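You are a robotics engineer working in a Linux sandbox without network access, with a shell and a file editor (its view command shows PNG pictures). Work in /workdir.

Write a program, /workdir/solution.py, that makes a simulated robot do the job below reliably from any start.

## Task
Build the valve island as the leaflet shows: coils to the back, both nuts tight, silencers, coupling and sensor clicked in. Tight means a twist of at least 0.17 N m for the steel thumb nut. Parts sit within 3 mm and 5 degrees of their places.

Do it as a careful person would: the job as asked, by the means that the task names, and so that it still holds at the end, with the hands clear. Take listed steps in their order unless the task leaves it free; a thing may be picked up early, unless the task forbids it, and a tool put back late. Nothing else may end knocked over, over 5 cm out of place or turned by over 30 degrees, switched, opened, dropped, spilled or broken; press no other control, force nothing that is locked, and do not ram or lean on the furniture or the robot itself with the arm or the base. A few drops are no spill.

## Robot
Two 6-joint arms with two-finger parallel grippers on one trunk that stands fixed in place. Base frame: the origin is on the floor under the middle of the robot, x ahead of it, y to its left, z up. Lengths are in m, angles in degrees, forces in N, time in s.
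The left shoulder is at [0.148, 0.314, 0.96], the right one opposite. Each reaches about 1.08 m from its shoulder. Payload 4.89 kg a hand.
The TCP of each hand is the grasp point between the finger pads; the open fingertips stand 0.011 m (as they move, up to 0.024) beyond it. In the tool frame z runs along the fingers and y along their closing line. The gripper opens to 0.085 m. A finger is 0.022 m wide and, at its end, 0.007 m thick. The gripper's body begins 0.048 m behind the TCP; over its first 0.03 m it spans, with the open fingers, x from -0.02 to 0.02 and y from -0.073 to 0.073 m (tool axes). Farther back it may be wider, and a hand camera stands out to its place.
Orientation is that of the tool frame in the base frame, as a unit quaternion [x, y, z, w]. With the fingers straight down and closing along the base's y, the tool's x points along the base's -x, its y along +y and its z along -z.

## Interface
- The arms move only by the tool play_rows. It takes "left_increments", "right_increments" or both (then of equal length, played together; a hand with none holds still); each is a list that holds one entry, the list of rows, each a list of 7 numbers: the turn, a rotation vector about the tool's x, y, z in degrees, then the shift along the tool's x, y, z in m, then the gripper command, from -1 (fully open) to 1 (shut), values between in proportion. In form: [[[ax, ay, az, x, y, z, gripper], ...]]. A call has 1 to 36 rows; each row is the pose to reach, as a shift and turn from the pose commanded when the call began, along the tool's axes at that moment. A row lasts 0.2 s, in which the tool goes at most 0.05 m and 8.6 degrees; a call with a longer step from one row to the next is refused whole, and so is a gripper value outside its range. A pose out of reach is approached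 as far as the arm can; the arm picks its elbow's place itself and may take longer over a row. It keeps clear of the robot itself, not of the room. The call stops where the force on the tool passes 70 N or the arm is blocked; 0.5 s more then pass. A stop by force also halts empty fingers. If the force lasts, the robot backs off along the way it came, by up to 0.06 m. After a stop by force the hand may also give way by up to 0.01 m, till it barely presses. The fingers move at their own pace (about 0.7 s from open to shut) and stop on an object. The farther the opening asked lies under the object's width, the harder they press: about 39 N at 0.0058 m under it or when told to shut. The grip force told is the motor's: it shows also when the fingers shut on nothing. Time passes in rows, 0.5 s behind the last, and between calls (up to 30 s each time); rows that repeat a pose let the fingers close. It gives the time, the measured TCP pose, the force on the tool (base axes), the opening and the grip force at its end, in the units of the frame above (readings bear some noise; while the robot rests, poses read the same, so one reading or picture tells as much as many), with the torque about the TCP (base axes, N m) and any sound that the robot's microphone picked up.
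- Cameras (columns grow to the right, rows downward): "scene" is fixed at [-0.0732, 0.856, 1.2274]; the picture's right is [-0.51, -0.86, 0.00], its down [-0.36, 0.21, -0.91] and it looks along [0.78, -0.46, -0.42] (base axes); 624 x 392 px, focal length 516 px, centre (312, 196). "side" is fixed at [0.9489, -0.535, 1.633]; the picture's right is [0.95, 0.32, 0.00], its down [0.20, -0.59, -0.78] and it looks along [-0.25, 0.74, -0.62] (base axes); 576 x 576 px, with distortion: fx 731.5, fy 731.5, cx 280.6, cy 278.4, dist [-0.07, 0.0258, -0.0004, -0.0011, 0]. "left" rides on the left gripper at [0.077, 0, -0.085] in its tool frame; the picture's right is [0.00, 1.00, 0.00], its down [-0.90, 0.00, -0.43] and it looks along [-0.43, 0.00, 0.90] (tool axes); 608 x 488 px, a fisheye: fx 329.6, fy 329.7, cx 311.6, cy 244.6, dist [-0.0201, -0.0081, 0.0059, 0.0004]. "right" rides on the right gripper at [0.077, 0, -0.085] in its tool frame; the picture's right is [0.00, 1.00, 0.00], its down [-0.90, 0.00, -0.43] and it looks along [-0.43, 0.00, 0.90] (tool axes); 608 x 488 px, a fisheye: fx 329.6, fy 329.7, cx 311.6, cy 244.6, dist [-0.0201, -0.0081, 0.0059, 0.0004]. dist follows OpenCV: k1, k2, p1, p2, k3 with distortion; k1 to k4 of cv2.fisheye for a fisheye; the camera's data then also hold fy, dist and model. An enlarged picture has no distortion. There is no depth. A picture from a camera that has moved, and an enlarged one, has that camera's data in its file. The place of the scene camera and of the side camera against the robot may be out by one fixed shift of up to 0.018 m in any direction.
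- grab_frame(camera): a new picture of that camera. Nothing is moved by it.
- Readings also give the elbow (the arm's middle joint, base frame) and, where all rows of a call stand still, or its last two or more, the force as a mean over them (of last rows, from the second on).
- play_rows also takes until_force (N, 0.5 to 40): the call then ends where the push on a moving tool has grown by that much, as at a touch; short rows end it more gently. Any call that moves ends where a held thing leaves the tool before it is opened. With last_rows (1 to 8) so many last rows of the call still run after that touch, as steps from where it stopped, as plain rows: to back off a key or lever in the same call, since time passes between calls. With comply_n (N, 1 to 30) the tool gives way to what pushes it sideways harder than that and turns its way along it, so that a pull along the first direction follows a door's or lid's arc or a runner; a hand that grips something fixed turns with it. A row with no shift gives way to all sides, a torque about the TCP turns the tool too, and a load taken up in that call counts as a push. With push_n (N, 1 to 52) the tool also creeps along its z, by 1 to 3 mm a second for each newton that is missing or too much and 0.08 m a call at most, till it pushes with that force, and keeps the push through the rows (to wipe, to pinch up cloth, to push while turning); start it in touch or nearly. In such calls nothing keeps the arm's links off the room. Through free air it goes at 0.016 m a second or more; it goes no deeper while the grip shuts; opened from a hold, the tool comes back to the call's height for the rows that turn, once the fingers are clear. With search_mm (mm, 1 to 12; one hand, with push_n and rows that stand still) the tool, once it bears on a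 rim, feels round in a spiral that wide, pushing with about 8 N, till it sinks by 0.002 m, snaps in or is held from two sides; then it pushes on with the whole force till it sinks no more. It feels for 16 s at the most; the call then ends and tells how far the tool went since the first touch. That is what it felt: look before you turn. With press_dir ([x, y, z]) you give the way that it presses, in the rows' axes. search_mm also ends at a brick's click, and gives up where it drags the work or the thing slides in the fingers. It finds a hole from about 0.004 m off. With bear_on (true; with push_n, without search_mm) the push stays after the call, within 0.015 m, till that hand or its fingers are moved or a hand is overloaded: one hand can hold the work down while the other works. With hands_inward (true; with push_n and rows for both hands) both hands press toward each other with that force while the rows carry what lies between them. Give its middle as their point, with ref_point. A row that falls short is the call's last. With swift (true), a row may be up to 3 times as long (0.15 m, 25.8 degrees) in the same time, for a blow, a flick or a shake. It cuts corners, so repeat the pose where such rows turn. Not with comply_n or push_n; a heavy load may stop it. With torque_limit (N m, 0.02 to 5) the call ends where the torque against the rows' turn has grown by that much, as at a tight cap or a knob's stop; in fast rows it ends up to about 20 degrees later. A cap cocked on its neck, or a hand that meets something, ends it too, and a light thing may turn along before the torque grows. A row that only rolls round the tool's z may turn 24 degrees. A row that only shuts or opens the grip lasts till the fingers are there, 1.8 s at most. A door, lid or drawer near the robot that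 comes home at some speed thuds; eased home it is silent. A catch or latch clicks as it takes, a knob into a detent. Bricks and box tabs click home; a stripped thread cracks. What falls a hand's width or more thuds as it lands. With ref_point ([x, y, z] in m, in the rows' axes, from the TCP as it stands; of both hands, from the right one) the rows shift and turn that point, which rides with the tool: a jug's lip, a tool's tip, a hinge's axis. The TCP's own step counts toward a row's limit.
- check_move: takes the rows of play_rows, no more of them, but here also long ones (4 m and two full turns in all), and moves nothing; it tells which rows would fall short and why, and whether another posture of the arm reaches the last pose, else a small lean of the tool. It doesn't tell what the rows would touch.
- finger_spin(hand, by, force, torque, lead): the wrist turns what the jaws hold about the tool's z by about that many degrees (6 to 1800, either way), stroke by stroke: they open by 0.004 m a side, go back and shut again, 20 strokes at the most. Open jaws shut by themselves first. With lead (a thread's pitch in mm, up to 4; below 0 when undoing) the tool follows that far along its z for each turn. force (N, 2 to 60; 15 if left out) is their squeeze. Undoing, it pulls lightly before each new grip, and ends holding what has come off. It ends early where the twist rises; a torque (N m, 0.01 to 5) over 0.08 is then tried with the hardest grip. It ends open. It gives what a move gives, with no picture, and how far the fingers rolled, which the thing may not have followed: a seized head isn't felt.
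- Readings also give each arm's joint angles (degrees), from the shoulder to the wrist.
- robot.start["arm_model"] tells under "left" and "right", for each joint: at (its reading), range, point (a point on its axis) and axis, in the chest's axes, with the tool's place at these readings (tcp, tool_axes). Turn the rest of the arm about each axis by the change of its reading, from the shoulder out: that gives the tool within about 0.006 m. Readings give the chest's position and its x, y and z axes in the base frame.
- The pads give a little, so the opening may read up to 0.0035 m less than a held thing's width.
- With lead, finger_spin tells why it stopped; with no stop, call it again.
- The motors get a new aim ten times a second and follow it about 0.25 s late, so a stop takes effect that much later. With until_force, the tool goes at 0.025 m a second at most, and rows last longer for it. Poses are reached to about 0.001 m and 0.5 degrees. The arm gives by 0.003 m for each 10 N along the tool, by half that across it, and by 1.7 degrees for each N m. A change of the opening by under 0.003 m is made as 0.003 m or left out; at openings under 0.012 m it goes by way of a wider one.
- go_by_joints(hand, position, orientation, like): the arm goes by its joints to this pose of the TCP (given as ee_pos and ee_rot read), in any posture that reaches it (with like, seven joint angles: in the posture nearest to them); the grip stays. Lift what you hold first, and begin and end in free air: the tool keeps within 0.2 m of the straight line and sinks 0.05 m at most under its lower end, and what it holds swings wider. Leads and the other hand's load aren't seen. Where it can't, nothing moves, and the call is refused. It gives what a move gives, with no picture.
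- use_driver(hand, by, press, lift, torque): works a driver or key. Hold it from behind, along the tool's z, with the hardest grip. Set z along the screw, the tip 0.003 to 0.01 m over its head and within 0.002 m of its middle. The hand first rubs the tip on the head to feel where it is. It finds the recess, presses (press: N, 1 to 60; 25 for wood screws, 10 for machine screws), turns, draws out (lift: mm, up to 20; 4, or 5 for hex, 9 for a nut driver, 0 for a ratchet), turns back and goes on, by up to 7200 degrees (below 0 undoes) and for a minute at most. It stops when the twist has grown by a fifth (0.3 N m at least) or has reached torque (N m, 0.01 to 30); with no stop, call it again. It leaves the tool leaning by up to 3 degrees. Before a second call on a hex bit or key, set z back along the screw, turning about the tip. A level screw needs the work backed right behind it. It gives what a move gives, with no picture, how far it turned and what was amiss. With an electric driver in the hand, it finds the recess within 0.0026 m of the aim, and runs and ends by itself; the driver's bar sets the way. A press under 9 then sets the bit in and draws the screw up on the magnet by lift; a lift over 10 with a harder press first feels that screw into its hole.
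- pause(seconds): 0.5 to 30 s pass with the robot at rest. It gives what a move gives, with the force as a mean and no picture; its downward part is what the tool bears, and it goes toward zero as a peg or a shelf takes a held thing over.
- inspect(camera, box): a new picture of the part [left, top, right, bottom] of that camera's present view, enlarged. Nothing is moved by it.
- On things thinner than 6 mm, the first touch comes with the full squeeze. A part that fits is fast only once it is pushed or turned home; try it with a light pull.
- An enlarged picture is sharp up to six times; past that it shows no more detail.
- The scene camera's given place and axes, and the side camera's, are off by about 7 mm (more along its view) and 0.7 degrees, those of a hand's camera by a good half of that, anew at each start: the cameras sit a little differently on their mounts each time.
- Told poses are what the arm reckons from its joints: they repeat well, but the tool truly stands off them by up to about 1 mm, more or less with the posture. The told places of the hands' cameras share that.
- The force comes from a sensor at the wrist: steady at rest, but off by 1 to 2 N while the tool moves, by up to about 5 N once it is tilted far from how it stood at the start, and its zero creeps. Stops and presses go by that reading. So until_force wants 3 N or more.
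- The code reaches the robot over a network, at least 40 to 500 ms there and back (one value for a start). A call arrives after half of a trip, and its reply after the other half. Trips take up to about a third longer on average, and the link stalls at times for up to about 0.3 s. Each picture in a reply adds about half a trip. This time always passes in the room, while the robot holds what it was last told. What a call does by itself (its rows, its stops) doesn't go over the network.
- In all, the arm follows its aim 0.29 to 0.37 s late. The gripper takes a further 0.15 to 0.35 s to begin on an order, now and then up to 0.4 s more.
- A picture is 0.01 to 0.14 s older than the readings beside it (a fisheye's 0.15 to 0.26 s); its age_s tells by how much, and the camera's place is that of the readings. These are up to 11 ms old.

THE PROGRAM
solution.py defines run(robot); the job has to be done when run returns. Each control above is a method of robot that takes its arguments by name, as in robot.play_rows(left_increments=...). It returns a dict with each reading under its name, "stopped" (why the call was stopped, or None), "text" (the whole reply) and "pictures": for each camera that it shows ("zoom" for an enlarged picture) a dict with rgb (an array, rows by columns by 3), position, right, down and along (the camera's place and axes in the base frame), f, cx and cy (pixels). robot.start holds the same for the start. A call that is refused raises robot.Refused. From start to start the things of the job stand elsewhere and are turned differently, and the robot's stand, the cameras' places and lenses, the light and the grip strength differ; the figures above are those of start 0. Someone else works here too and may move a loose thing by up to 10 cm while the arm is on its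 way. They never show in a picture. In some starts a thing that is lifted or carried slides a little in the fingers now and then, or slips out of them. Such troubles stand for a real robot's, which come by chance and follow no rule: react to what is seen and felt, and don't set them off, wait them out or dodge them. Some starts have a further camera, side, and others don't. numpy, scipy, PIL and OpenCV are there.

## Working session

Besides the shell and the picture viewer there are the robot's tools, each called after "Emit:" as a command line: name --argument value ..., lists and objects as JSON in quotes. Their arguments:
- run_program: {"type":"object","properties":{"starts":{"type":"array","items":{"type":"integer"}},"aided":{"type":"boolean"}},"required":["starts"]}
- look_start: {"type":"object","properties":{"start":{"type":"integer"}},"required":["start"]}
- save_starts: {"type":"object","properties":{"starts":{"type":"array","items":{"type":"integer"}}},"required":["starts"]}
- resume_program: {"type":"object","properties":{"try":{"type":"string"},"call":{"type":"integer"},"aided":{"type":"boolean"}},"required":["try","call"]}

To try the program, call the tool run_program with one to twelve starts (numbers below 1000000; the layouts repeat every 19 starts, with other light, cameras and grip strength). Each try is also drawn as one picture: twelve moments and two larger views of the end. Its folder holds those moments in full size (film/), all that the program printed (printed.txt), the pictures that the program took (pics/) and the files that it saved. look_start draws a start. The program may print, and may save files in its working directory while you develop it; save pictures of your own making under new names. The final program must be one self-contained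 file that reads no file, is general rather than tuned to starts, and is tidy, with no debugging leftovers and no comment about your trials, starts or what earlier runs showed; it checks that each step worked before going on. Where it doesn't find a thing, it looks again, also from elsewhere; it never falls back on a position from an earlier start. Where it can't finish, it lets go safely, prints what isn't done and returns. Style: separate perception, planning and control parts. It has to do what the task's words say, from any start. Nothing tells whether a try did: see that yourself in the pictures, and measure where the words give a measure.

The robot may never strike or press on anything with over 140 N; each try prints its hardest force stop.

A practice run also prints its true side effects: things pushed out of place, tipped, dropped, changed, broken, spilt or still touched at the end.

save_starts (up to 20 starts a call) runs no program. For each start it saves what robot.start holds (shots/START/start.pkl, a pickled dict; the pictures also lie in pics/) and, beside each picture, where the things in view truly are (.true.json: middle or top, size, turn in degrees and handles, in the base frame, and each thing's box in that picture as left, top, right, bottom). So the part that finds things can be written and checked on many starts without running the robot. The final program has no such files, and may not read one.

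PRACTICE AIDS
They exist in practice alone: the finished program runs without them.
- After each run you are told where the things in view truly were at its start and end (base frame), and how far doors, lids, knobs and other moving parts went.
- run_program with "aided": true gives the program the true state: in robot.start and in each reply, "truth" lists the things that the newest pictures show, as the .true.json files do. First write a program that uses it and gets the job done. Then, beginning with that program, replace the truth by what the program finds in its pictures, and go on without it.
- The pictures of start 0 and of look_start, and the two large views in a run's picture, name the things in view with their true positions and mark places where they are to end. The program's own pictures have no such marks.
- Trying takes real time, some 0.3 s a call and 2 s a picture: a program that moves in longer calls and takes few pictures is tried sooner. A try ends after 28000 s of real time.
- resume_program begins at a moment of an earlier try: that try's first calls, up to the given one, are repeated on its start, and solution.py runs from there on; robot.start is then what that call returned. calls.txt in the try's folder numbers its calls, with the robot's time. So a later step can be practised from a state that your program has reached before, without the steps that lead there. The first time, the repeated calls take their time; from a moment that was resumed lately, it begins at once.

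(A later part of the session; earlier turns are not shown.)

```bash
cd /workdir && cat src/f_reach.py src/g_plan.py
```

```text
# ======================================================================================
# Planning: reach and clearance
# ======================================================================================

def swing(axis, a, b):
    """The angle (degrees) from a to b about the axis."""
    return np.arctan2(axis @ np.cross(a, b), a @ b - (a @ axis) * (b @ axis)) / DEG


def wrapped(degrees):
    return (degrees + 180) % 360 - 180


@dataclass
class Posture:
    roll: float         # the last joint's reading
    bend: float         # the elbow's angle away from the stretched arm
    links: np.ndarray   # points along the wrist and forearm


class Reach:
    """Inverse kinematics of one arm, for the posture family it starts in (elbow up)."""

    LINK_RADIUS = 0.06

    def __init__(self, model, chest):
        self.points = carry(chest, model["point"])
        self.axes = unit(np.array(model["axis"]) @ chest[:3, :3].T)
        tcp, tool_axes = carry(chest, model["tcp"]), np.array(model["tool_axes"]) @ chest[:3, :3].T
        base, shoulder, _, elbow, wrist, hinge, _ = self.points
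        across = self.axes[1]
        self.tool_length = (tcp - hinge) @ tool_axes[2]
        centre = tcp - self.tool_length * tool_axes[2]
        self.sideways = (centre - base) @ across
        self.wrist_sideways = (wrist - centre) @ across
        self.wrist_length = (centre - wrist) @ unit(np.cross(across, -tool_axes[2]))
        self.upper, self.fore = (np.linalg.norm(np.cross(b - a, across)) for a, b in ((shoulder, elbow), (elbow, wrist)))
        self.roll_sense = np.sign(self.axes[6] @ tool_axes[2])
        self.roll_zero = model["at"][6] - self.roll_sense * swing(tool_axes[2], np.cross(across, -tool_axes[2]), tool_axes[0])
        self.roll_limit = min(np.abs(model["range"][6])) - 6

    def posture(self, pose):
        base, along = self.points[0], pose[:3, 2]
        centre = pose[:3, 3] - self.tool_length * along
        out = (centre - base) * [1, 1, 0]
        bearing = np.arctan2(out[1], out[0]) - np.arcsin(np.clip(self.sideways / np.linalg.norm(out), -1, 1))
        forward, across = np.array([np.cos(bearing), np.sin(bearing), 0]), np.array([-np.sin(bearing), np.cos(bearing), 0])
        hinge = unit(np.cross(across, -along))
        corner = centre - self.wrist_length * hinge
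        span = np.array([(corner - base) @ forward, corner[2] - base[2]])
        cosine = (span @ span - self.upper ** 2 - self.fore ** 2) / (2 * self.upper * self.fore)
        bend = np.arccos(np.clip(cosine, -1, 1))
        rise = np.arctan2(span[1], span[0]) + np.arctan2(self.fore * np.sin(bend), self.upper + self.fore * np.cos(bend))
        elbow = base + self.upper * (np.cos(rise) * forward + np.sin(rise) * UP)
        wrist = corner + self.wrist_sideways * across
        links = [centre + 0.05 * along, centre - 0.02 * along, corner, (corner + wrist) / 2,
                 *np.linspace(wrist, elbow, 6)]
        roll = wrapped(self.roll_zero + self.roll_sense * swing(along, hinge, pose[:3, 0]))
        return Posture(roll, bend / DEG, np.array(links))

    def allows(self, pose):
        posture = self.posture(pose)
        return 15 < posture.bend < 158 and abs(posture.roll) < self.roll_limit

    def between(self, a, b, share):
        """A pose on the straight way from a to b; the last joint turns the way that keeps it in its range."""
        first, last = self.posture(a).roll, self.posture(b).roll
        lean = np.cross(a[:3, 2], b[:3, 2])
        lean = unit(lean) * np.arctan2(np.linalg.norm(lean), a[:3, 2] @ b[:3, 2])
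        pose = frame(a[:3, 3] + (b[:3, 3] - a[:3, 3]) * share, cv2.Rodrigues(lean * share)[0] @ a[:3, :3])
        return pose @ turn("z", self.roll_sense * (first + (last - first) * share - self.posture(pose).roll))


def tool_axes(facing, lean=0.0):
    """Fingers down with the camera looking towards the compass direction; lean tips the fingers that way."""
    return turn("z", facing) @ turn("y", 180 - lean)


def looking_at(point, distance, facing, lean, mount):
    """The tool pose that puts the point in the middle of the hand camera's picture."""
    axes = tool_axes(facing, lean)
    return shifted(axes, point - carry(axes @ mount, [0, 0, distance]))
class Obstacles:
    """Everything on the bench but one part, for clearance checks."""

    def __init__(self, scene, reach, without=None, filled=()):
        """filled are places to be taken as if their parts were already there."""
        self.reach, self.manifold = reach, scene.manifold
        self.to_bench = inverse(scene.manifold)
        things = [(shape, self.to_bench @ pose) for shape, pose in scene.things(without)]
        things += [(SURROUNDINGS, np.eye(4)), *((place.kind.shape, place.pose) for place in filled)]
        self.solids = [(solid, inverse(pose)) for shape, pose in things for solid in shape.solids]
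        corners = [carry(pose, solid.corners) for shape, pose in things for solid in shape.solids]
        self.low, self.high = np.array([c.min(0) for c in corners]), np.array([c.max(0) for c in corners])

    def distance(self, pose, points, limit):
        """The least distance, up to the limit, between anything and the points carried by the pose."""
        points = carry(self.to_bench @ pose, points)
        close = ((self.low - limit < points.max(0)) & (self.high + limit > points.min(0))).all(1)
        for i in np.flatnonzero(close):
            near = points[((points > self.low[i] - limit) & (points < self.high[i] + limit)).all(1)]
            if len(near):
                solid, back = self.solids[i]
                limit = min(limit, solid.distance(carry(back, near)).min())
                if limit < 0:
                    break
        return limit

    def height(self, pose, points):
        return carry(self.to_bench @ pose, points)[:, 2].min() - BENCH * MM

    def is_inland(self, pose, points, margin):
        """Whether the points keep that far from the bench's front and right edges."""
        points = carry(self.to_bench @ pose, points)
        return min(points[:, 1].min() - WORKTOP[2] * MM, WORKTOP[1] * MM - points[:, 0].max()) > margin

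    def arm_fits(self, tool):
        """Whether the arm reaches the pose with its wrist and forearm clear."""
        room, links = self.reach.LINK_RADIUS + 10 * MM, self.reach.posture(tool).links
        return self.reach.allows(tool) and min(self.height(np.eye(4), links), self.distance(np.eye(4), links, room)) >= room

    def room(self, tool, points, limit):
        return min(self.height(tool, points), self.distance(tool, points, limit)) if self.arm_fits(tool) else -1

    def is_free(self, a, b, points, margin):
        distance, angle = gap(a, b)
        angle = max(angle, abs(self.reach.posture(a).roll - self.reach.posture(b).roll))
        shares = np.linspace(0, 1, 2 + int(distance / 0.012 + angle / 6))
        return all(self.room(self.reach.between(a, b, share), points, margin) >= margin for share in shares)

    def is_open(self, way, points, margin):
        return all(self.is_free(a, b, points, margin) for a, b in zip(way, way[1:]))

    def route(self, start, goal, points, margin=12 * MM):
        """Waypoints for the tool with the points that it carries: straight, or up, across and down."""
        rooms = [self.room(pose, points, margin) for pose in (start, goal)]
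        if min(rooms) > 0 and self.is_free(start, goal, points, max(min(rooms) - MM, 0.8 * min(rooms))):
            return [goal]
        for rise in np.arange(0, 0.32, 0.02):
            level = max(start[2, 3], goal[2, 3]) + rise
            for backs in ((0, 0), (0, HOVER), (HOVER, 0), (HOVER, HOVER)):
                up, down = ([pose, backed(pose, back), self.raised(backed(pose, back), level)]
                            for pose, back in zip((start, goal), backs))
                tops = [up[-1], down[-1]]
                ways = (tops, [tops[0], *map(self.drawn_forward, tops), tops[1]])
                across = next((way for way in ways if self.is_open(way, points, margin)), None)
                if across and all(room <= 0 or self.is_open(leg, points, 0.6 * room) for leg, room in zip((up, down), rooms)):
                    way = up + across + down[::-1]
                    return [b for a, b in zip(way, way[1:-1]) if max(gap(a, b)[0] / MM, gap(a, b)[1]) > 1] + [goal]
                if not across and rise < 0.1:
                    break
        raise Trouble("there is no free way for the hand")

    def raised(self, pose, level):
        """The pose at that height at least, drawn towards the shoulder as far as the arm's reach demands."""
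        pose = shifted(pose, UP * max(level - pose[2, 3], 0))
        inward = unit((self.reach.points[0] - pose[:3, 3]) * [1, 1, 0])
        return next((near for step in np.arange(0, 0.1, 0.01) if self.reach.allows(near := shifted(pose, inward * step))), pose)

    def drawn_forward(self, pose):
        behind = max(0.0, (self.to_bench @ pose)[1, 3] - 0.02)
        return shifted(pose, -behind * self.manifold[:3, 1])

    def way_out(self, tool, points):
        """Where to take the hand from close quarters: straight up, or back along its fingers."""
        def least_room(goal):
            return min(self.room(blend(tool, goal, share), points, 3 * MM) for share in (0.15, 0.3, 0.6, 1))

        return max((self.raised(tool, tool[2, 3] + HOVER), backed(tool, HOVER)), key=least_room)

    def viewpoints(self, point, distance, count, mount, points):
        """Tool poses with room for the hand, from which the camera sees the point from very different sides."""
        poses = [looking_at(point, distance + more, heading(self.manifold, 1) + facing, lean, mount)
                 for more in (0, 0.06) for lean in (-20, 0, 15, 35) for facing in range(-180, 180, 45)]
        poses = [pose for pose in poses if self.room(pose, points, 15 * MM) >= 15 * MM and self.height(pose, points) > HOVER]
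        sights = np.array([unit((pose @ mount)[:3, 3] - point) for pose in poses]).reshape(-1, 3)
        chosen = []
        for _ in range(min(count, len(poses))):
            apart = np.min([np.linalg.norm(sights - sights[i], axis=1) for i in chosen], 0) if chosen else 0
            chosen.append(np.argmax(apart + 2 * sights[:, 2]))
        return sorted((poses[i] for i in chosen), key=lambda pose: self.reach.posture(pose).roll)

    def side_view(self, hover, points):
        """A pose beside the hover, from which the camera sees the same spot from another direction."""
        steps = ((-95, 0, -15), (0, 70, -15), (0, -70, -15), (-70, 50, -40), (-70, -50, -40), (60, 0, -30), (0, 0, -60))
        poses = (hover @ at_mm(*step) for step in steps)
        return next((p for p in poses if self.room(p, points, 15 * MM) >= 15 * MM and self.height(p, points) > 0.06), hover)

    def resting_places(self, kind, rest, near):
        """Poses for a part that is set down: roomy, well within reach, and away from the island and the bench's edge."""
        spots = [(x, y, BENCH) for x in range(-380, 361, 20) for y in range(-200, 100, 20)]
        spots += [np.add(RACK, (x, y, 0)) for x in range(-40, 41, 20) for y in (-8, 0, 8) if kind is BARS]
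        probes, rated = kind.shape.skin[::len(kind.shape.skin) // 60], []
        for spot in spots:
            base = at_mm(*spot)
            if self.reach.posture(shifted(tool_axes(0), (self.manifold @ base)[:3, 3])).bend < 50:
                continue
            for yaw in (0,) if spot[2] > BENCH or kind.shape.is_round else (0, 45, 90, 135):
                local = base @ turn("z", yaw) @ rest
                points = carry(local, probes)
                room = self.distance(self.manifold @ at_mm(z=10) @ local, probes, 45 * MM)
                is_safe = self.is_inland(self.manifold, points, 30 * MM + 0.6 * np.ptp(points[:, 2]))
                if room > 9.5 * MM and is_safe and ISLAND.distance(points).min() > 70 * MM:
                    rated.append((room - 0.05 * np.linalg.norm(carry(self.manifold, base[:3, 3]) - near), self.manifold @ local))
        found = []
        for _, pose in sorted(rated, key=lambda entry: -entry[0]):
            if len(found) < 4 and all(gap(pose, other)[0] > 0.04 for other in found):
                found.append(pose)
        spins = range(0, 360, 180 if kind is BARS or rest[2, 2] > 0.9 and not kind.shape.is_round else 45)
        return [frame(middle) @ turn("z", spin) @ frame(-middle) @ pose
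                for pose in found for middle in [carry(pose, kind.shape.centre)] for spin in spins]


# ======================================================================================
# Planning: grasps
# ======================================================================================

PAD_WIDTH, PAD_THICKNESS = 22 * MM, 7 * MM
FLOOR_GAP = 0.7 * MM
HOVER = 70 * MM
RELEASE_GAP = 3.5 * MM
LEAN_LIMIT = 56
ASIDE_COST = 6
CROWDED_COST = 3.5
LEAFLET_GAP = 18 * MM
LEAFLET_PUSH = 24 * MM


@dataclass
class Grasp:
    tool: np.ndarray    # the tool's pose in the part's frame
    width: float
    cost: float


@dataclass
class Plan:
    tool: np.ndarray    # where the hand takes hold
    grasp: Grasp
    opening: float      # of the fingers on the way in
    goal: np.ndarray    # where the part is taken
    cost: float
    final: bool = True  # False if it is only set down there, to be taken anew


def grasps(kind, pose, goal, lean_limit):
    """The ways to hold a part that suit both the way it lies and the way it is to lie."""
    downs = [-pose[2, :3], -goal[2, :3]]
    floors = [(kind.shape.corners @ down).max() for down in downs]
    for way in kind.pinches:
        level = [down - (down @ way.across) * way.across for down in downs]
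        if min(np.linalg.norm(down) for down in level) < 0.6:
            continue
        to_pick = swing(way.across, level[1], level[0])
        for angle in {*range(-50, 51, 10), -45, 45, round(to_pick), round(to_pick / 2)}:
            along = cv2.Rodrigues(way.across * angle * DEG)[0] @ unit(level[1])
            pick_lean, put_lean = (angle_between(along, down) for down in downs)
            if pick_lean <= LEAN_LIMIT and put_lean <= lean_limit:
                cost = way.cost + (pick_lean / 30) ** 2 + (put_lean / max(20, 0.6 * lean_limit)) ** 2
                for across in (way.across, -way.across):
                    axes = np.column_stack([np.cross(across, along), across, along])
                    yield from pad_places(kind, way, axes, zip(downs, floors), cost)


def pad_places(kind, way, axes, floors, cost):
    """Grasps with the given tool axes, with the pads at various places on the part's faces."""
    face, floors = way.face @ axes, [(down @ axes, floor) for down, floor in floors]
    middle, reach = face.mean(0), np.abs(face[:, 0] - face[:, 0].mean()).max()
    whole = min(len(face), np.sum((np.abs(face[:, 0] - middle[0]) < PAD_WIDTH / 2) & (face[:, 2] < face[:, 2].min() + kind.depth * MM)) + 1)
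    for aside in np.arange(-24, 25, 4) * MM:
        if abs(aside) > max(reach - 6 * MM, 0):
            continue
        x = middle[0] + aside + kind.offset * MM
        within = face[np.abs(face[:, 0] - x) < PAD_WIDTH / 2 - MM]
        if not len(within):
            continue
        corner = np.array([PAD_WIDTH / 2, way.width / 2 + PAD_THICKNESS])
        deepest = min(within[:, 2].min() + kind.depth * MM,
                      *((floor - FLOOR_GAP - down[:2] @ (x, middle[1]) - np.abs(down[:2]) @ corner) / down[2]
                        for down, floor in floors))
        for tip in deepest - np.array([0, 1, 3, 6, 9]) * MM:
            held = within[within[:, 2] < tip]
            if len(held) > 0.3 * whole and tip - held[:, 2].min() > 2.5 * MM:
                lever = np.linalg.norm(held.mean(0)[0] - middle[0] - kind.offset * MM)
                price = cost + 6 * max(0.0, 1 - len(held) / whole) + (lever / 0.016) ** 2 + abs(aside) / 0.016
                yield Grasp(frame(axes @ [x, middle[1], tip - fingertip(way.width)], axes), way.width, price)


def cheapest(choices, count=None):
    return sorted(choices, key=lambda choice: choice.cost)[:count]


def backed(tool, distance):
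    return tool @ frame([0, 0, -distance])


def loosened(width):
    return min(FULL_OPENING, width + 2 * RELEASE_GAP)


def hand_cost(obstacles, tool, opening, lenient=False):
    """How awkward it is to bring the hand to that pose along its fingers; infinite if it cannot get there."""
    tool = shifted(tool, UP * 2 * MM * lenient)
    hand, ample = hand_shape(round(opening / MM)), 6 * MM
    if not (obstacles.arm_fits(tool) and obstacles.arm_fits(backed(tool, HOVER))) or obstacles.height(tool, hand.corners) < 0:
        return np.inf
    if obstacles.distance(tool, hand.skin, MM) < 0.2 * MM or obstacles.height(tool, HAND_CAMERA.corners) < 15 * MM:
        return np.inf
    room = obstacles.distance(shifted(tool, UP * (ample - FLOOR_GAP)), hand.skin, ample)
    for distance in (15 * MM, 35 * MM, HOVER):
        room = room if room < MM else min(room, obstacles.distance(backed(tool, distance), hand.skin[::3], ample))
    if room < MM:
        return np.inf
    posture = obstacles.reach.posture(tool)
    return 0.2 * ((ample - room) / MM) ** 2 + 0.4 * (posture.roll / 150) ** 2 + max(0.0, 30 - posture.bend) / 15


def plan_move(kind, pose, goals, lean_limit, obstacles, tool_now):
    """The best way to take a part from where it lies to any of the goals, which all lie the same way up."""
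    best = None
    for grasp in cheapest(grasps(kind, pose, goals[0], lean_limit)):
        bound = best.cost if best else np.inf
        if grasp.cost >= bound:
            break
        tool = pose @ grasp.tool
        cost = grasp.cost + 0.5 * gap(tool_now, tool)[1] / 180
        choices = [(hand_cost(obstacles, tool, opening) + penalty, opening) for spare, penalty in ((12, 0), (7, 0.7))
                   for opening in [min(FULL_OPENING, grasp.width + spare * MM)]]
        pick_cost, opening = min(choices)
        for goal in goals if cost + pick_cost < bound else ():
            total = cost + pick_cost + hand_cost(obstacles, goal @ grasp.tool, loosened(grasp.width))
            if total < bound:
                best, bound = Plan(tool, grasp, opening, goal, total), total
    return best


def plan_direct(part, place, obstacles, tool_now):
    goals = [obstacles.manifold @ place.pose @ twin for twin in part.kind.symmetries if twin[2, 2] > 0]
    return plan_move(part.kind, part.pose, goals, part.kind.lean, obstacles, tool_now)


def canted(kind, pose, axis, angle):
    """The part rolled up on its lower edge, as pads that come down askew will hold it."""
    centre = carry(pose, kind.shape.centre)
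    rolled = frame(centre) @ twist(np.r_[0, 0, 0, unit(axis) * angle * DEG]) @ frame(-centre) @ pose
    lowest = [carry(p, kind.shape.corners)[:, 2].min() for p in (pose, rolled)]
    return shifted(rolled, UP * (lowest[0] - lowest[1]))


def variants(kind, pose):
    """Pairs of price and pose: other ways to regard the part, which may give the hand more room."""
    yield 0, pose
    if kind is BARS:
        yield from ((abs(angle) / 6, canted(kind, pose, pose[:3, 0], angle)) for angle in (7, -7, 12, -12))
    elif kind.shape.is_round and pose[2, 2] > 0.9:
        yield from ((0, pose @ turn("z", angle)) for angle in (7.5, 3.75, 11.25))


def can_take(kind, pose, obstacles):
    """Whether a part that lay so could be taken up with ease; in a way that rights it, unless it is upright."""
    rests = [rest for rest in kind.rests if rest[2, 2] > pose[2, 2] + 0.3] or kind.rests[:1]
    return any(hand_cost(obstacles, pose @ grasp.tool, min(FULL_OPENING, grasp.width + 12 * MM)) < 2.5
               for rest in rests for grasp in cheapest(grasps(kind, pose, rest, LEAN_LIMIT), 24))


def plan_aside(part, obstacles, tool_now):
    """Plans to set the part down in an open spot, as nearly upright as one grasp can turn it."""
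    kind = part.kind
    for rest in sorted(kind.rests, key=lambda rest: -round(rest[2, 2], 1)):
        if rest[2, 2] < part.pose[2, 2] - 0.75:
            break
        goals = [goal for goal in obstacles.resting_places(kind, rest, part.pose[:3, 3]) if can_take(kind, goal, obstacles)]
        plans = []
        for price, pose in variants(kind, part.pose) if goals else ():
            plan = plan_move(kind, pose, goals, LEAN_LIMIT, obstacles, tool_now)
            if plan:
                plan.final, plan.cost = False, plan.cost + ASIDE_COST + price
                plans.append(plan)
                if plan.cost < ASIDE_COST + 2:
                    break
        if plans:
            return min(plans, key=lambda plan: plan.cost)
    return None


def plan_part(part, place, obstacles, tool_now):
    """Plans to take the part to its place; or aside, if it has no place yet or cannot get there well in one grasp."""
    plan = plan_direct(part, place, obstacles, tool_now) if place else None
    if plan and (plan.cost < ASIDE_COST + 1 or part.set_aside):
        return plan
    return next(iter(cheapest(filter(None, (plan, plan_aside(part, obstacles, tool_now))))), None)


def crowded_parts(scene, reach, steps, tool_now):
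    """The loose parts that would be hard to get at once the steps before theirs are done."""
    for part in (part for kind in KINDS for part in scene.loose(kind) if not part.set_aside):
        if ISLAND.distance(carry(inverse(scene.manifold) @ part.pose, part.kind.shape.skin)).min() < 0.09:
            due = max(i for i, place in enumerate(steps) if place.kind is part.kind)
            plan = plan_direct(part, steps[due], Obstacles(scene, reach, part, steps[:due]), tool_now)
            if not plan or plan.cost > CROWDED_COST:
                yield part


def easiest(parts, place, scene, reach, tool_now):
    """Of several like parts, the one that goes to the place most easily."""
    def cost(part):
        plan = plan_direct(part, place, Obstacles(scene, reach, part), tool_now)
        return plan.cost if plan else np.inf

    return min(parts, key=cost) if len(parts) > 1 else parts[0]


def plan_touch(part, obstacles, tool_now):
    """The tool pose in which the shut fingers stand upright on top of the part's middle."""
    shape = part.kind.shape
    points, middle = carry(part.pose, shape.skin), carry(part.pose, shape.centre)
    middle[2] = points[np.linalg.norm((points - middle)[:, :2], axis=1) < PAD_WIDTH / 2, 2].max()
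    tools = [shifted(tool_axes(facing), middle + UP * fingertip(0)) for facing in range(0, 360, 15)]
    return min(tools, key=lambda tool: hand_cost(obstacles, tool, 0) + gap(tool_now, tool)[1] / 180)


def slides(part, obstacles, tool_now):
    """The shifts by which fingers on top of the part can slide it over the bench, shortest first."""
    yield np.zeros(3)
    shape, lifted = part.kind.shape, shifted(part.pose, UP * 2 * MM)
    would_topple = part.kind.detailed and abs(part.pose[2, 2]) > 0.7
    if would_topple or obstacles.height(part.pose, shape.corners) > 4 * MM:
        return
    tool, room = plan_touch(part, obstacles, tool_now), obstacles.distance(lifted, shape.skin, 1.5 * MM) - 0.5 * MM
    for distance in (12 * MM, 25 * MM, 45 * MM):
        for angle in range(0, 360, 45):
            by = turn("z", heading(obstacles.manifold) + angle)[:3, 0] * distance
            if obstacles.is_inland(shifted(part.pose, by), shape.corners, 15 * MM) and all(
                    obstacles.distance(shifted(lifted, by * share), shape.skin, 2 * MM) > room
                    and hand_cost(obstacles, shifted(tool, by * share), 0) < np.inf for share in (1, 0.7, 0.4, 0.1)):
                yield by


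def plan_freeing(part, scene, reach, tool_now):
    """For a part that the hand cannot get at: how far to push the leaflet back, and how to slide the part then."""
    for push in (0,) if scene.leaflet_moved else (0, LEAFLET_PUSH):
        changed = copy(scene)
        changed.leaflet = shifted(scene.leaflet, scene.manifold[:3, 1] * push)
        obstacles = Obstacles(changed, reach, part)
        for by in slides(part, obstacles, tool_now):
            if (push or by.any()) and can_take(part.kind, shifted(part.pose, by), obstacles):
                return push, by
    raise Trouble(f"the hand cannot get at the {part.kind.name}")


def plan_leaflet_touch(leaflet, obstacles):
    """The tool pose in which the shut fingers are just short of the leaflet's middle, low down."""
    axes = tool_axes(heading(leaflet, 1), 15)
    for height in (22, 45, 70):
        tool = shifted(axes, carry(leaflet, np.array([0, -LEAFLET_GAP, height * MM])) - axes[:3, 2] * fingertip(0))
        if hand_cost(obstacles, tool, 0) < np.inf:
            return tool
    raise Trouble("the hand cannot get at the leaflet")


def plan_rest(kind, in_hand, width, obstacles, tool_now):
    """A pose in an open spot in which the part can be set down just as it lies in the hand."""
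    as_it_hangs = kind.resting(frame(rotation=(tool_now @ in_hand)[:3, :3]))
    for rest in [*sorted(kind.rests, key=lambda rest: (rest @ inverse(in_hand))[2, 2]), as_it_hangs]:
        for goal in obstacles.resting_places(kind, rest, tool_now[:3, 3]):
            if hand_cost(obstacles, goal @ inverse(in_hand), loosened(width), lenient=True) < np.inf:
                return goal
    raise Trouble(f"there is no spot to set the {kind.name} down")
```

```bash
cd /workdir && cat src/h_control.py && sed -n 1,250p src/i_job.py
```

```text
# ======================================================================================
# Control
# ======================================================================================

ROW_SECONDS = 0.2
MAX_ROWS = 36


def ask(robot, control, **arguments):
    try:
        return getattr(robot, control)(**arguments)
    except robot.Refused as refusal:
        raise Trouble(f"the robot refused: {refusal}") from refusal


def enlarge(robot, name, whole, points, margin):
    """An enlarged picture of the part of a camera's whole view that holds the points."""
    uv, size = whole.project(points), np.array(whole.rgb.shape[1::-1])
    half = np.clip(np.ptp(uv, axis=0).max() / 2 + margin, 50, 0.44 * size.min())
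    middle = np.clip((uv.max(0) + uv.min(0)) / 2, half, size - half)
    corners = [int(round(c)) for c in (*(middle - half), *(middle + half))]
    return ask(robot, "inspect", camera=name, box=corners)["pictures"]["zoom"]


class RoomCamera:
    """A camera that is fixed in the room."""

    def __init__(self, robot, name):
        self.robot, self.name = robot, name
        picture = robot.start["pictures"][name]
        self.camera = Camera(told_camera_pose(picture))
        self.first_view = View(picture, self.camera, np.eye(4))

    def zoom(self, points, carrier, margin=15):
        return View(enlarge(self.robot, self.name, self.first_view, points, margin), self.camera, carrier)


class Arm:
    """One arm with its gripper and camera."""

    def __init__(self, robot, side):
        self.robot, self.side, self.readings = robot, side, robot.start
        chest = frame(robot.start["chest position"], np.transpose(robot.start["chest axes"]))
        self.reach = Reach(robot.start["arm_model"][side], chest)
        self.asked_opening = FULL_OPENING
        self.commanded, self.confirmations = self.pose, 0
        self.sounds = []
        self.lens = robot.start["pictures"].get(side) or ask(robot, "grab_frame", camera=side)["pictures"][side]
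        self.told_mount = inverse(self.pose) @ told_camera_pose(self.lens)
        self.camera = Camera(self.told_mount)

    def read(self, name):
        return self.readings[f"{self.side}_{name}"]

    @property
    def pose(self):
        return frame(self.read("ee_pos"), Rotation.from_quat(self.read("ee_rot")).as_matrix())

    @property
    def opening(self):
        return self.read("opening")

    def view_of(self, picture):
        """The camera's axes are told with more digits than the tool's, so the tool's turn is taken from them."""
        axes = told_camera_pose(picture) @ inverse(self.told_mount)
        return View(picture, self.camera, frame(self.pose[:3, 3], axes[:3, :3]), self.opening)

    def look(self):
        return self.view_of(ask(self.robot, "grab_frame", camera=self.side)["pictures"][self.side])

    def zoom(self, points, margin=25):
        return self.view_of(enlarge(self.robot, self.side, View(self.lens, self.camera, self.pose), points, margin))

    def note(self, reply, commanded=None):
        """Takes in a reply. Without a commanded pose, the arm has chosen by itself where to stop."""
        self.readings = reply
        self.sounds.append(str(reply.get("heard", "")))
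        if commanded is None or reply["stopped"]:
            self.commanded, self.confirmations = self.pose, 0
        else:
            self.commanded = commanded
        return reply["stopped"]

    def play(self, poses, **options):
        """Runs one row for each pose. Returns why the arm stopped early, or None."""
        grip = float(np.clip(1 - 2 * self.asked_opening / FULL_OPENING, -1, 1))
        for first in range(0, len(poses), MAX_ROWS):
            batch = poses[first:first + MAX_ROWS]
            steps = [inverse(self.commanded) @ pose for pose in batch]
            rows = [[*map(float, rotvec(step) / DEG), *map(float, step[:3, 3]), grip] for step in steps]
            reply = ask(self.robot, "play_rows", **{f"{self.side}_increments": [rows]}, **options)
            if self.note(reply, None if "push_n" in options else batch[-1]):
                return reply["stopped"]
        return None

    def glide(self, start, goal, speed):
        """Poses, one for each row, that ease from start to goal."""
        distance, angle = gap(start, goal)
        angle = max(angle, abs(self.reach.posture(goal).roll - self.reach.posture(start).roll))
        count = int(max(distance / (speed * ROW_SECONDS), angle / 7.5)) + 2
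        while True:
            steps = np.minimum(np.minimum(np.arange(1, count + 1), np.arange(count, 0, -1)), 2)
            poses = [self.reach.between(start, goal, share) for share in np.cumsum(steps) / steps.sum()]
            gaps = np.array([gap(a, b) for a, b in zip([start] + poses, poses)])
            if gaps[:, 0].max() < 0.048 and gaps[:, 1].max() < 8.4:
                return poses
            count += 1

    def move(self, *goals, speed=0.2):
        """Goes through the goals in free air, on straight lines, and comes to rest."""
        poses = [self.commanded]
        for goal in goals:
            poses += self.glide(poses[-1], goal, speed) + [goal]
        stopped = self.play(poses[1:] + [goals[-1]])
        if stopped:
            raise Trouble(stopped)
        # Each move ends a little off at random, so the commanded pose is known best from several of them.
        self.confirmations = 1 if gap(self.commanded, self.pose)[0] > 1.5 * MM else min(self.confirmations + 1, 6)
        self.commanded = blend(self.commanded, self.pose, 1 / self.confirmations)

    def feel(self, goal, force, gently=12 * MM):
        """Goes straight to the goal, slowly over the last stretch, and stops at a touch. Tells whether it stopped."""
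        length = max(gap(self.commanded, goal)[0], 0.1 * MM)
        left = np.r_[np.arange(length - 5 * MM, gently, -5 * MM), np.arange(min(length, gently) - 1.5 * MM, 0, -1.5 * MM)]
        poses = [blend(goal, self.commanded, rest / length) for rest in left]
        return bool(self.play(poses + [goal] * 2, until_force=force))

    def press_down(self, force, drag=(0, 0, 0), **options):
        """Pushes straight down with the force, and meanwhile moves sideways by the drag."""
        shares = np.r_[np.zeros(5), np.linspace(0, 1, 3 + int(np.linalg.norm(drag) / (2 * MM)))]
        poses = [shifted(self.commanded, np.multiply(drag, share)) for share in shares]
        self.play(poses, push_n=force, press_dir=[*map(float, -self.commanded[2, :3])], **options)

    def set_opening(self, opening):
        self.asked_opening = opening
        self.play([self.commanded] * 3)

    def spin(self, turns, torque, pitch):
        """Screws down what lies between the fingers. Returns the turns made and whether the torque was reached."""
        reply = ask(self.robot, "finger_spin", hand=self.side, by=max(6.0, 360.0 * turns), torque=torque, lead=pitch / MM)
        stopped = self.note(reply)
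        self.asked_opening = self.opening
        return reply.get("fingers rolled", 0) / 360, "rose to the torque" in (stopped or "")
# ======================================================================================
# The job: getting about and looking
# ======================================================================================

BENCH_HEIGHT = 0.72
PARKING = (0.42, -0.14, 1.14)
FAR_LOOKS = ((0, 0, 0.31), (-90, -15, 0.3), (0, -25, 0.24), (90, -15, 0.3), (0, 22, 0.29))
NEAR_LOOKS = ((-45, -90), (0, 0), (45, 90))
SURVEY_LOOKS = ((-300, -70, -15), (-290, 170, 0), (-100, 120, 0), (100, 120, 0), (290, 170, 0), (300, -70, -15),
                (100, -90, -20), (-100, -90, -20))
ALL_FLOORS = (BENCH, BENCH + 12, 0, 14, 38)


class Station:
    """The working arm, what it holds and what it knows of the bench."""

    def __init__(self, robot):
        self.robot = robot
        self.arm = Arm(robot, "left")
        self.room_camera = None
        self.scene = None
        self.held = None        # the part in the hand
        self.in_hand = None     # its pose in the tool frame

    def obstacles(self, without=None):
        return Obstacles(self.scene, self.arm.reach, without)

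    def body(self):
        """Points of the hand and of what it holds, in the tool frame."""
        hand = hand_shape(round(max(self.arm.opening, self.arm.asked_opening) / MM)).skin[::2]
        return np.vstack([hand, carry(self.in_hand, self.held.kind.shape.skin)]) if self.held else hand

    def travel(self, goal):
        self.arm.move(*self.obstacles().route(self.arm.commanded, goal, self.body()))

    def back_out(self, without=None):
        self.arm.move(self.obstacles(without).way_out(self.arm.commanded, self.body()), speed=0.1)

    def get_bearings(self):
        """Finds the manifold, the leaflet and the parts, and learns how the cameras sit."""
        manifold = self.measure_manifold()
        survey = self.survey(manifold)
        balance_colours(self.arm.camera, survey, manifold)
        self.scene = Scene(manifold, find_leaflet(survey, manifold).pose)
        self.scene.search(survey)

    def measure_manifold(self):
        """The manifold's pose from far and near views, which also give the cameras' true mounts."""
        arm, room = self.arm, RoomCamera(self.robot, "scene")
        views, poses = self.find_manifold()
        manifold = calibrate(arm.camera, views, poses)
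        room_view, poses = room.zoom(carry(manifold, MANIFOLD.corners), np.eye(4), margin=25), [manifold] * len(views)
        for x, facing in NEAR_LOOKS:
            point = carry(manifold, [x * MM, 0, 0])
            arm.move(looking_at(point, 0.18, heading(manifold, 1) + facing, 0, arm.camera.mount))
            views.append(arm.zoom(point + square_grid(0.06, 0.06)))
            poses.append(manifold_nearby(views[-1], manifold).pose)
        manifold = calibrate(arm.camera, views, poses)
        seen = lock_on_manifold(room_view, manifold, 42 * MM)
        keep("room", [room_view], MANIFOLD, seen.pose)
        dbg("manifold", desc(manifold), (inverse(arm.told_mount) @ arm.camera.mount)[:3, 3] / MM, "room", f"{seen.support:.2f}", desc(inverse(manifold) @ seen.pose))
        if seen.support > 0.85:
            room.camera.mount = manifold @ inverse(seen.pose) @ room.camera.mount
            balance_colours(room.camera, [room.first_view], manifold)
            self.room_camera = room
        arm.move(shifted(arm.commanded, UP * 0.12))
        return manifold

    def find_manifold(self):
        """Views of the manifold from several sides, and its pose in each of them."""
        arm, other = self.arm, Arm(self.robot, "right")
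        overview = [{"left": arm, "right": other}[name].view_of(picture) if name in ("left", "right")
                    else View(picture, Camera(told_camera_pose(picture)), np.eye(4))
                    for name, picture in self.robot.start["pictures"].items()]
        other.move(frame(PARKING, other.pose[:3, :3]))
        for _ in range(3):
            for guess in manifold_guesses(overview, BENCH_HEIGHT):
                views, poses = [], []
                for facing, lean, distance in FAR_LOOKS:
                    pose = looking_at(guess[:3, 3], distance, heading(guess, 1) + facing, lean, arm.camera.mount)
                    if not arm.reach.allows(pose):
                        break
                    arm.move(pose)
                    views.append(arm.zoom(carry(guess, MANIFOLD.solids[0].corners)))
                    fit = lock_on_manifold(views[-1], guess, 20 * MM if poses else 30 * MM)
                    dbg("lock", f"{fit.support:.2f}")
                    if not poses and fit.support < 0.5:
                        overview.append(arm.look())
                        break
                    poses.append(fit.pose)
                    guess = frame(poses[0][:3, 3]) @ turn("z", heading(poses[0]))
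                else:
                    return views, poses
        raise Trouble("the manifold was not found")

    def survey(self, manifold, facing=0):
        """Wide views that cover the whole worktop."""
        arm, views = self.arm, []
        for x, y, lean in SURVEY_LOOKS:
            point = carry(manifold, np.array([x, y, BENCH]) * MM)
            poses = (looking_at(point, 0.31, heading(manifold, 1) + facing, lean + more, arm.camera.mount) for more in range(0, 40, 5))
            if self.scene:
                poses = (pose for pose in poses if self.obstacles().room(pose, self.body(), 15 * MM) >= 15 * MM)
            pose = next(filter(arm.reach.allows, poses), None)
            if pose is not None:
                (self.travel if self.scene else arm.move)(pose)
                views.append(arm.look())
        return views

    def look_round(self, part):
        """Looks from several sides at where a lost part was last, and finds the lost parts that lie about there."""
        point, views = part.last_seen.copy(), []
        point[2] = min(point[2], self.scene.manifold[2, 3])
        for pose in self.obstacles().viewpoints(point, 0.24, 4, self.arm.camera.mount, self.body()):
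            self.travel(pose)
            views.append(self.arm.look())
        part.last_seen = None
        if views:
            self.scene.recheck(views)
            x, y, _ = carry(inverse(self.scene.manifold), point) / MM
            self.scene.search(views, bounds=(x - 160, x + 160, y - 160, y + 160), floors=ALL_FLOORS)

    def look_for_strays(self):
        """Finds the parts that fell or were moved, so that the hand can keep clear of them."""
        for part in self.scene.parts:
            if part.pose is None and part.last_seen is not None:
                self.look_round(part)

    def find(self, kind):
        """Makes sure that a loose part of the kind is known: looks where one was last, then everywhere."""
        scene = self.scene
        self.look_for_strays()
        for facing in (0, -50, 50):
            if not scene.loose(kind):
                views = self.survey(scene.manifold, facing)
                scene.recheck(views)
                scene.search(views, floors=ALL_FLOORS)
        if not scene.loose(kind):
            raise Trouble(f"no loose {kind.name} was found")

    def look_closely(self, part, hover=None):
        """Measures a part's pose from beside the hover and from the hover itself, or else from wherever there is room."""
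        arm, kind, views, obstacles = self.arm, part.kind, [], self.obstacles()
        if hover is None:
            poses = obstacles.viewpoints(carry(part.pose, kind.shape.centre), 0.18, 3, arm.camera.mount, self.body())
        else:
            poses = (obstacles.side_view(hover, self.body()), hover)
        for pose in poses:
            self.travel(pose)
            views.append(arm.zoom(carry(part.pose, kind.shape.corners)))
        fit = self.scene.measure(part, views)
        dbg("close", kind.name, f"{fit.rating:.2f} s{fit.support:.2f} c{fit.colour:.2f}", desc(fit.pose), "moved", (fit.pose - part.pose)[:3, 3] / MM, true_error(self, kind, fit.pose))
        keep("close", views, kind.shape, fit.pose, self.scene.things(part))
        if fit.rating < 0.55:
            part.lose()
            raise Trouble(f"the {kind.name} is not where it was seen")
        part.pose = fit.pose


# ======================================================================================
# The job: handling the parts
# ======================================================================================

TOUCH_FORCE = 4
SEAT_FORCE = 6
SLIDE_FORCE = 8
CLICK_FORCES = (32, 42)
SEATED = 3 * MM
NUT_TORQUE = 0.25
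PITCH = 1 * MM


class Fitter(Station):
    """Takes the parts and builds them in."""

    def __init__(self, robot):
        super().__init__(robot)
        self.width = 0.0        # the opening at which the fingers closed on the held part

    def size_up(self, part, place):
        """Measures a part from where the hand will come at it, and plans to take it to its place or else aside."""
        arm = self.arm
        plan = plan_part(part, place, self.obstacles(part), arm.pose)
        for _ in range(4):
            arm.asked_opening = plan.opening if plan else FULL_OPENING
            self.look_closely(part, backed(plan.tool, HOVER) if plan else None)
            plan = plan_part(part, place, self.obstacles(part), arm.pose)
            if not plan:
                self.free_up(part)
                plan = plan_part(part, place, self.obstacles(part), arm.pose)
            elif gap(arm.pose, backed(plan.tool, HOVER))[0] < 0.04:
                return plan
        raise Trouble(f"no firm plan was found for the {part.kind.name}")

    def free_up(self, part):
        """Gives the hand room at a part: pushes the leaflet back a little, slides the part, or both."""
        arm, scene = self.arm, self.scene
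        push, by = plan_freeing(part, scene, arm.reach, arm.pose)
        dbg("freeing", push, by @ scene.manifold[:3, :3] / MM)
        if push:
            tool = plan_leaflet_touch(scene.leaflet, self.obstacles())
            arm.asked_opening, scene.leaflet_moved = 0, True
            self.travel(backed(tool, HOVER))
            if not arm.feel(tool, TOUCH_FORCE):
                arm.feel(shifted(tool, scene.manifold[:3, 1] * (push + LEAFLET_GAP - PAD_WIDTH / 2)), SEAT_FORCE, gently=1)
            arm.move(tool, backed(tool, HOVER), speed=0.1)
            scene.leaflet = find_leaflet(self.survey(scene.manifold), scene.manifold).pose
            dbg("leaflet", desc(inverse(scene.manifold) @ scene.leaflet))
        if by.any():
            self.touch(part)
            arm.press_down(SLIDE_FORCE, drag=by)
            part.pose = shifted(part.pose, by)
            self.back_out(part)

    def touch(self, part):
        """Sets the shut fingers lightly on top of a part. Returns the tool pose in which they were to meet it."""
        arm = self.arm
        tool = plan_touch(part, self.obstacles(part), arm.pose)
        arm.asked_opening = 0
        self.travel(shifted(tool, UP * 0.03))
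        arm.feel(shifted(tool, -UP * 3 * MM), TOUCH_FORCE)
        dbg("top", (arm.pose - tool)[:3, 3] / MM)
        return tool

    def pick(self, part, place):
        """Takes a part up. Returns the plan that it is held for."""
        arm, plan = self.arm, self.size_up(part, place)
        dbg("plan", f"cost {plan.cost:.1f} w{plan.grasp.width / MM:.0f} lean {angle_between(plan.tool[:3, 2], -UP):.0f}", plan.grasp.tool[:3, 3] / MM, plan.final)
        arm.asked_opening = plan.opening
        self.travel(backed(plan.tool, HOVER))
        if arm.feel(plan.tool, TOUCH_FORCE) and gap(arm.pose, plan.tool)[0] > 2 * MM:
            dbg("blocked", (inverse(plan.tool) @ arm.pose)[:3, 3] / MM)
            self.give_up(part, f"something is in the way of the fingers at the {part.kind.name}")
        arm.set_opening(0)
        dbg("shut", f"{arm.opening / MM:.1f}", arm.read("grip_force"), arm.read("force"), (inverse(plan.tool) @ arm.pose)[:3, 3] / MM)
        if not -3.5 * MM < arm.opening - plan.grasp.width < 2.5 * MM:
            arm.set_opening(plan.opening)
            self.give_up(part, f"the fingers did not close on the {part.kind.name} as planned")
        self.held, self.in_hand, self.width = part, inverse(plan.grasp.tool), arm.opening
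        part.lose()
        clear = self.obstacles().way_out(arm.commanded, self.body())
        if arm.feel(blend(arm.commanded, clear, 0.3), 3 * TOUCH_FORCE, gently=0) and self.grips():
            self.release()
            self.give_up(part, f"the {part.kind.name} is caught on something")
        self.check_grip()
        arm.move(clear, speed=0.1)
        return plan

    def give_up(self, part, why):
        self.back_out(part)
```

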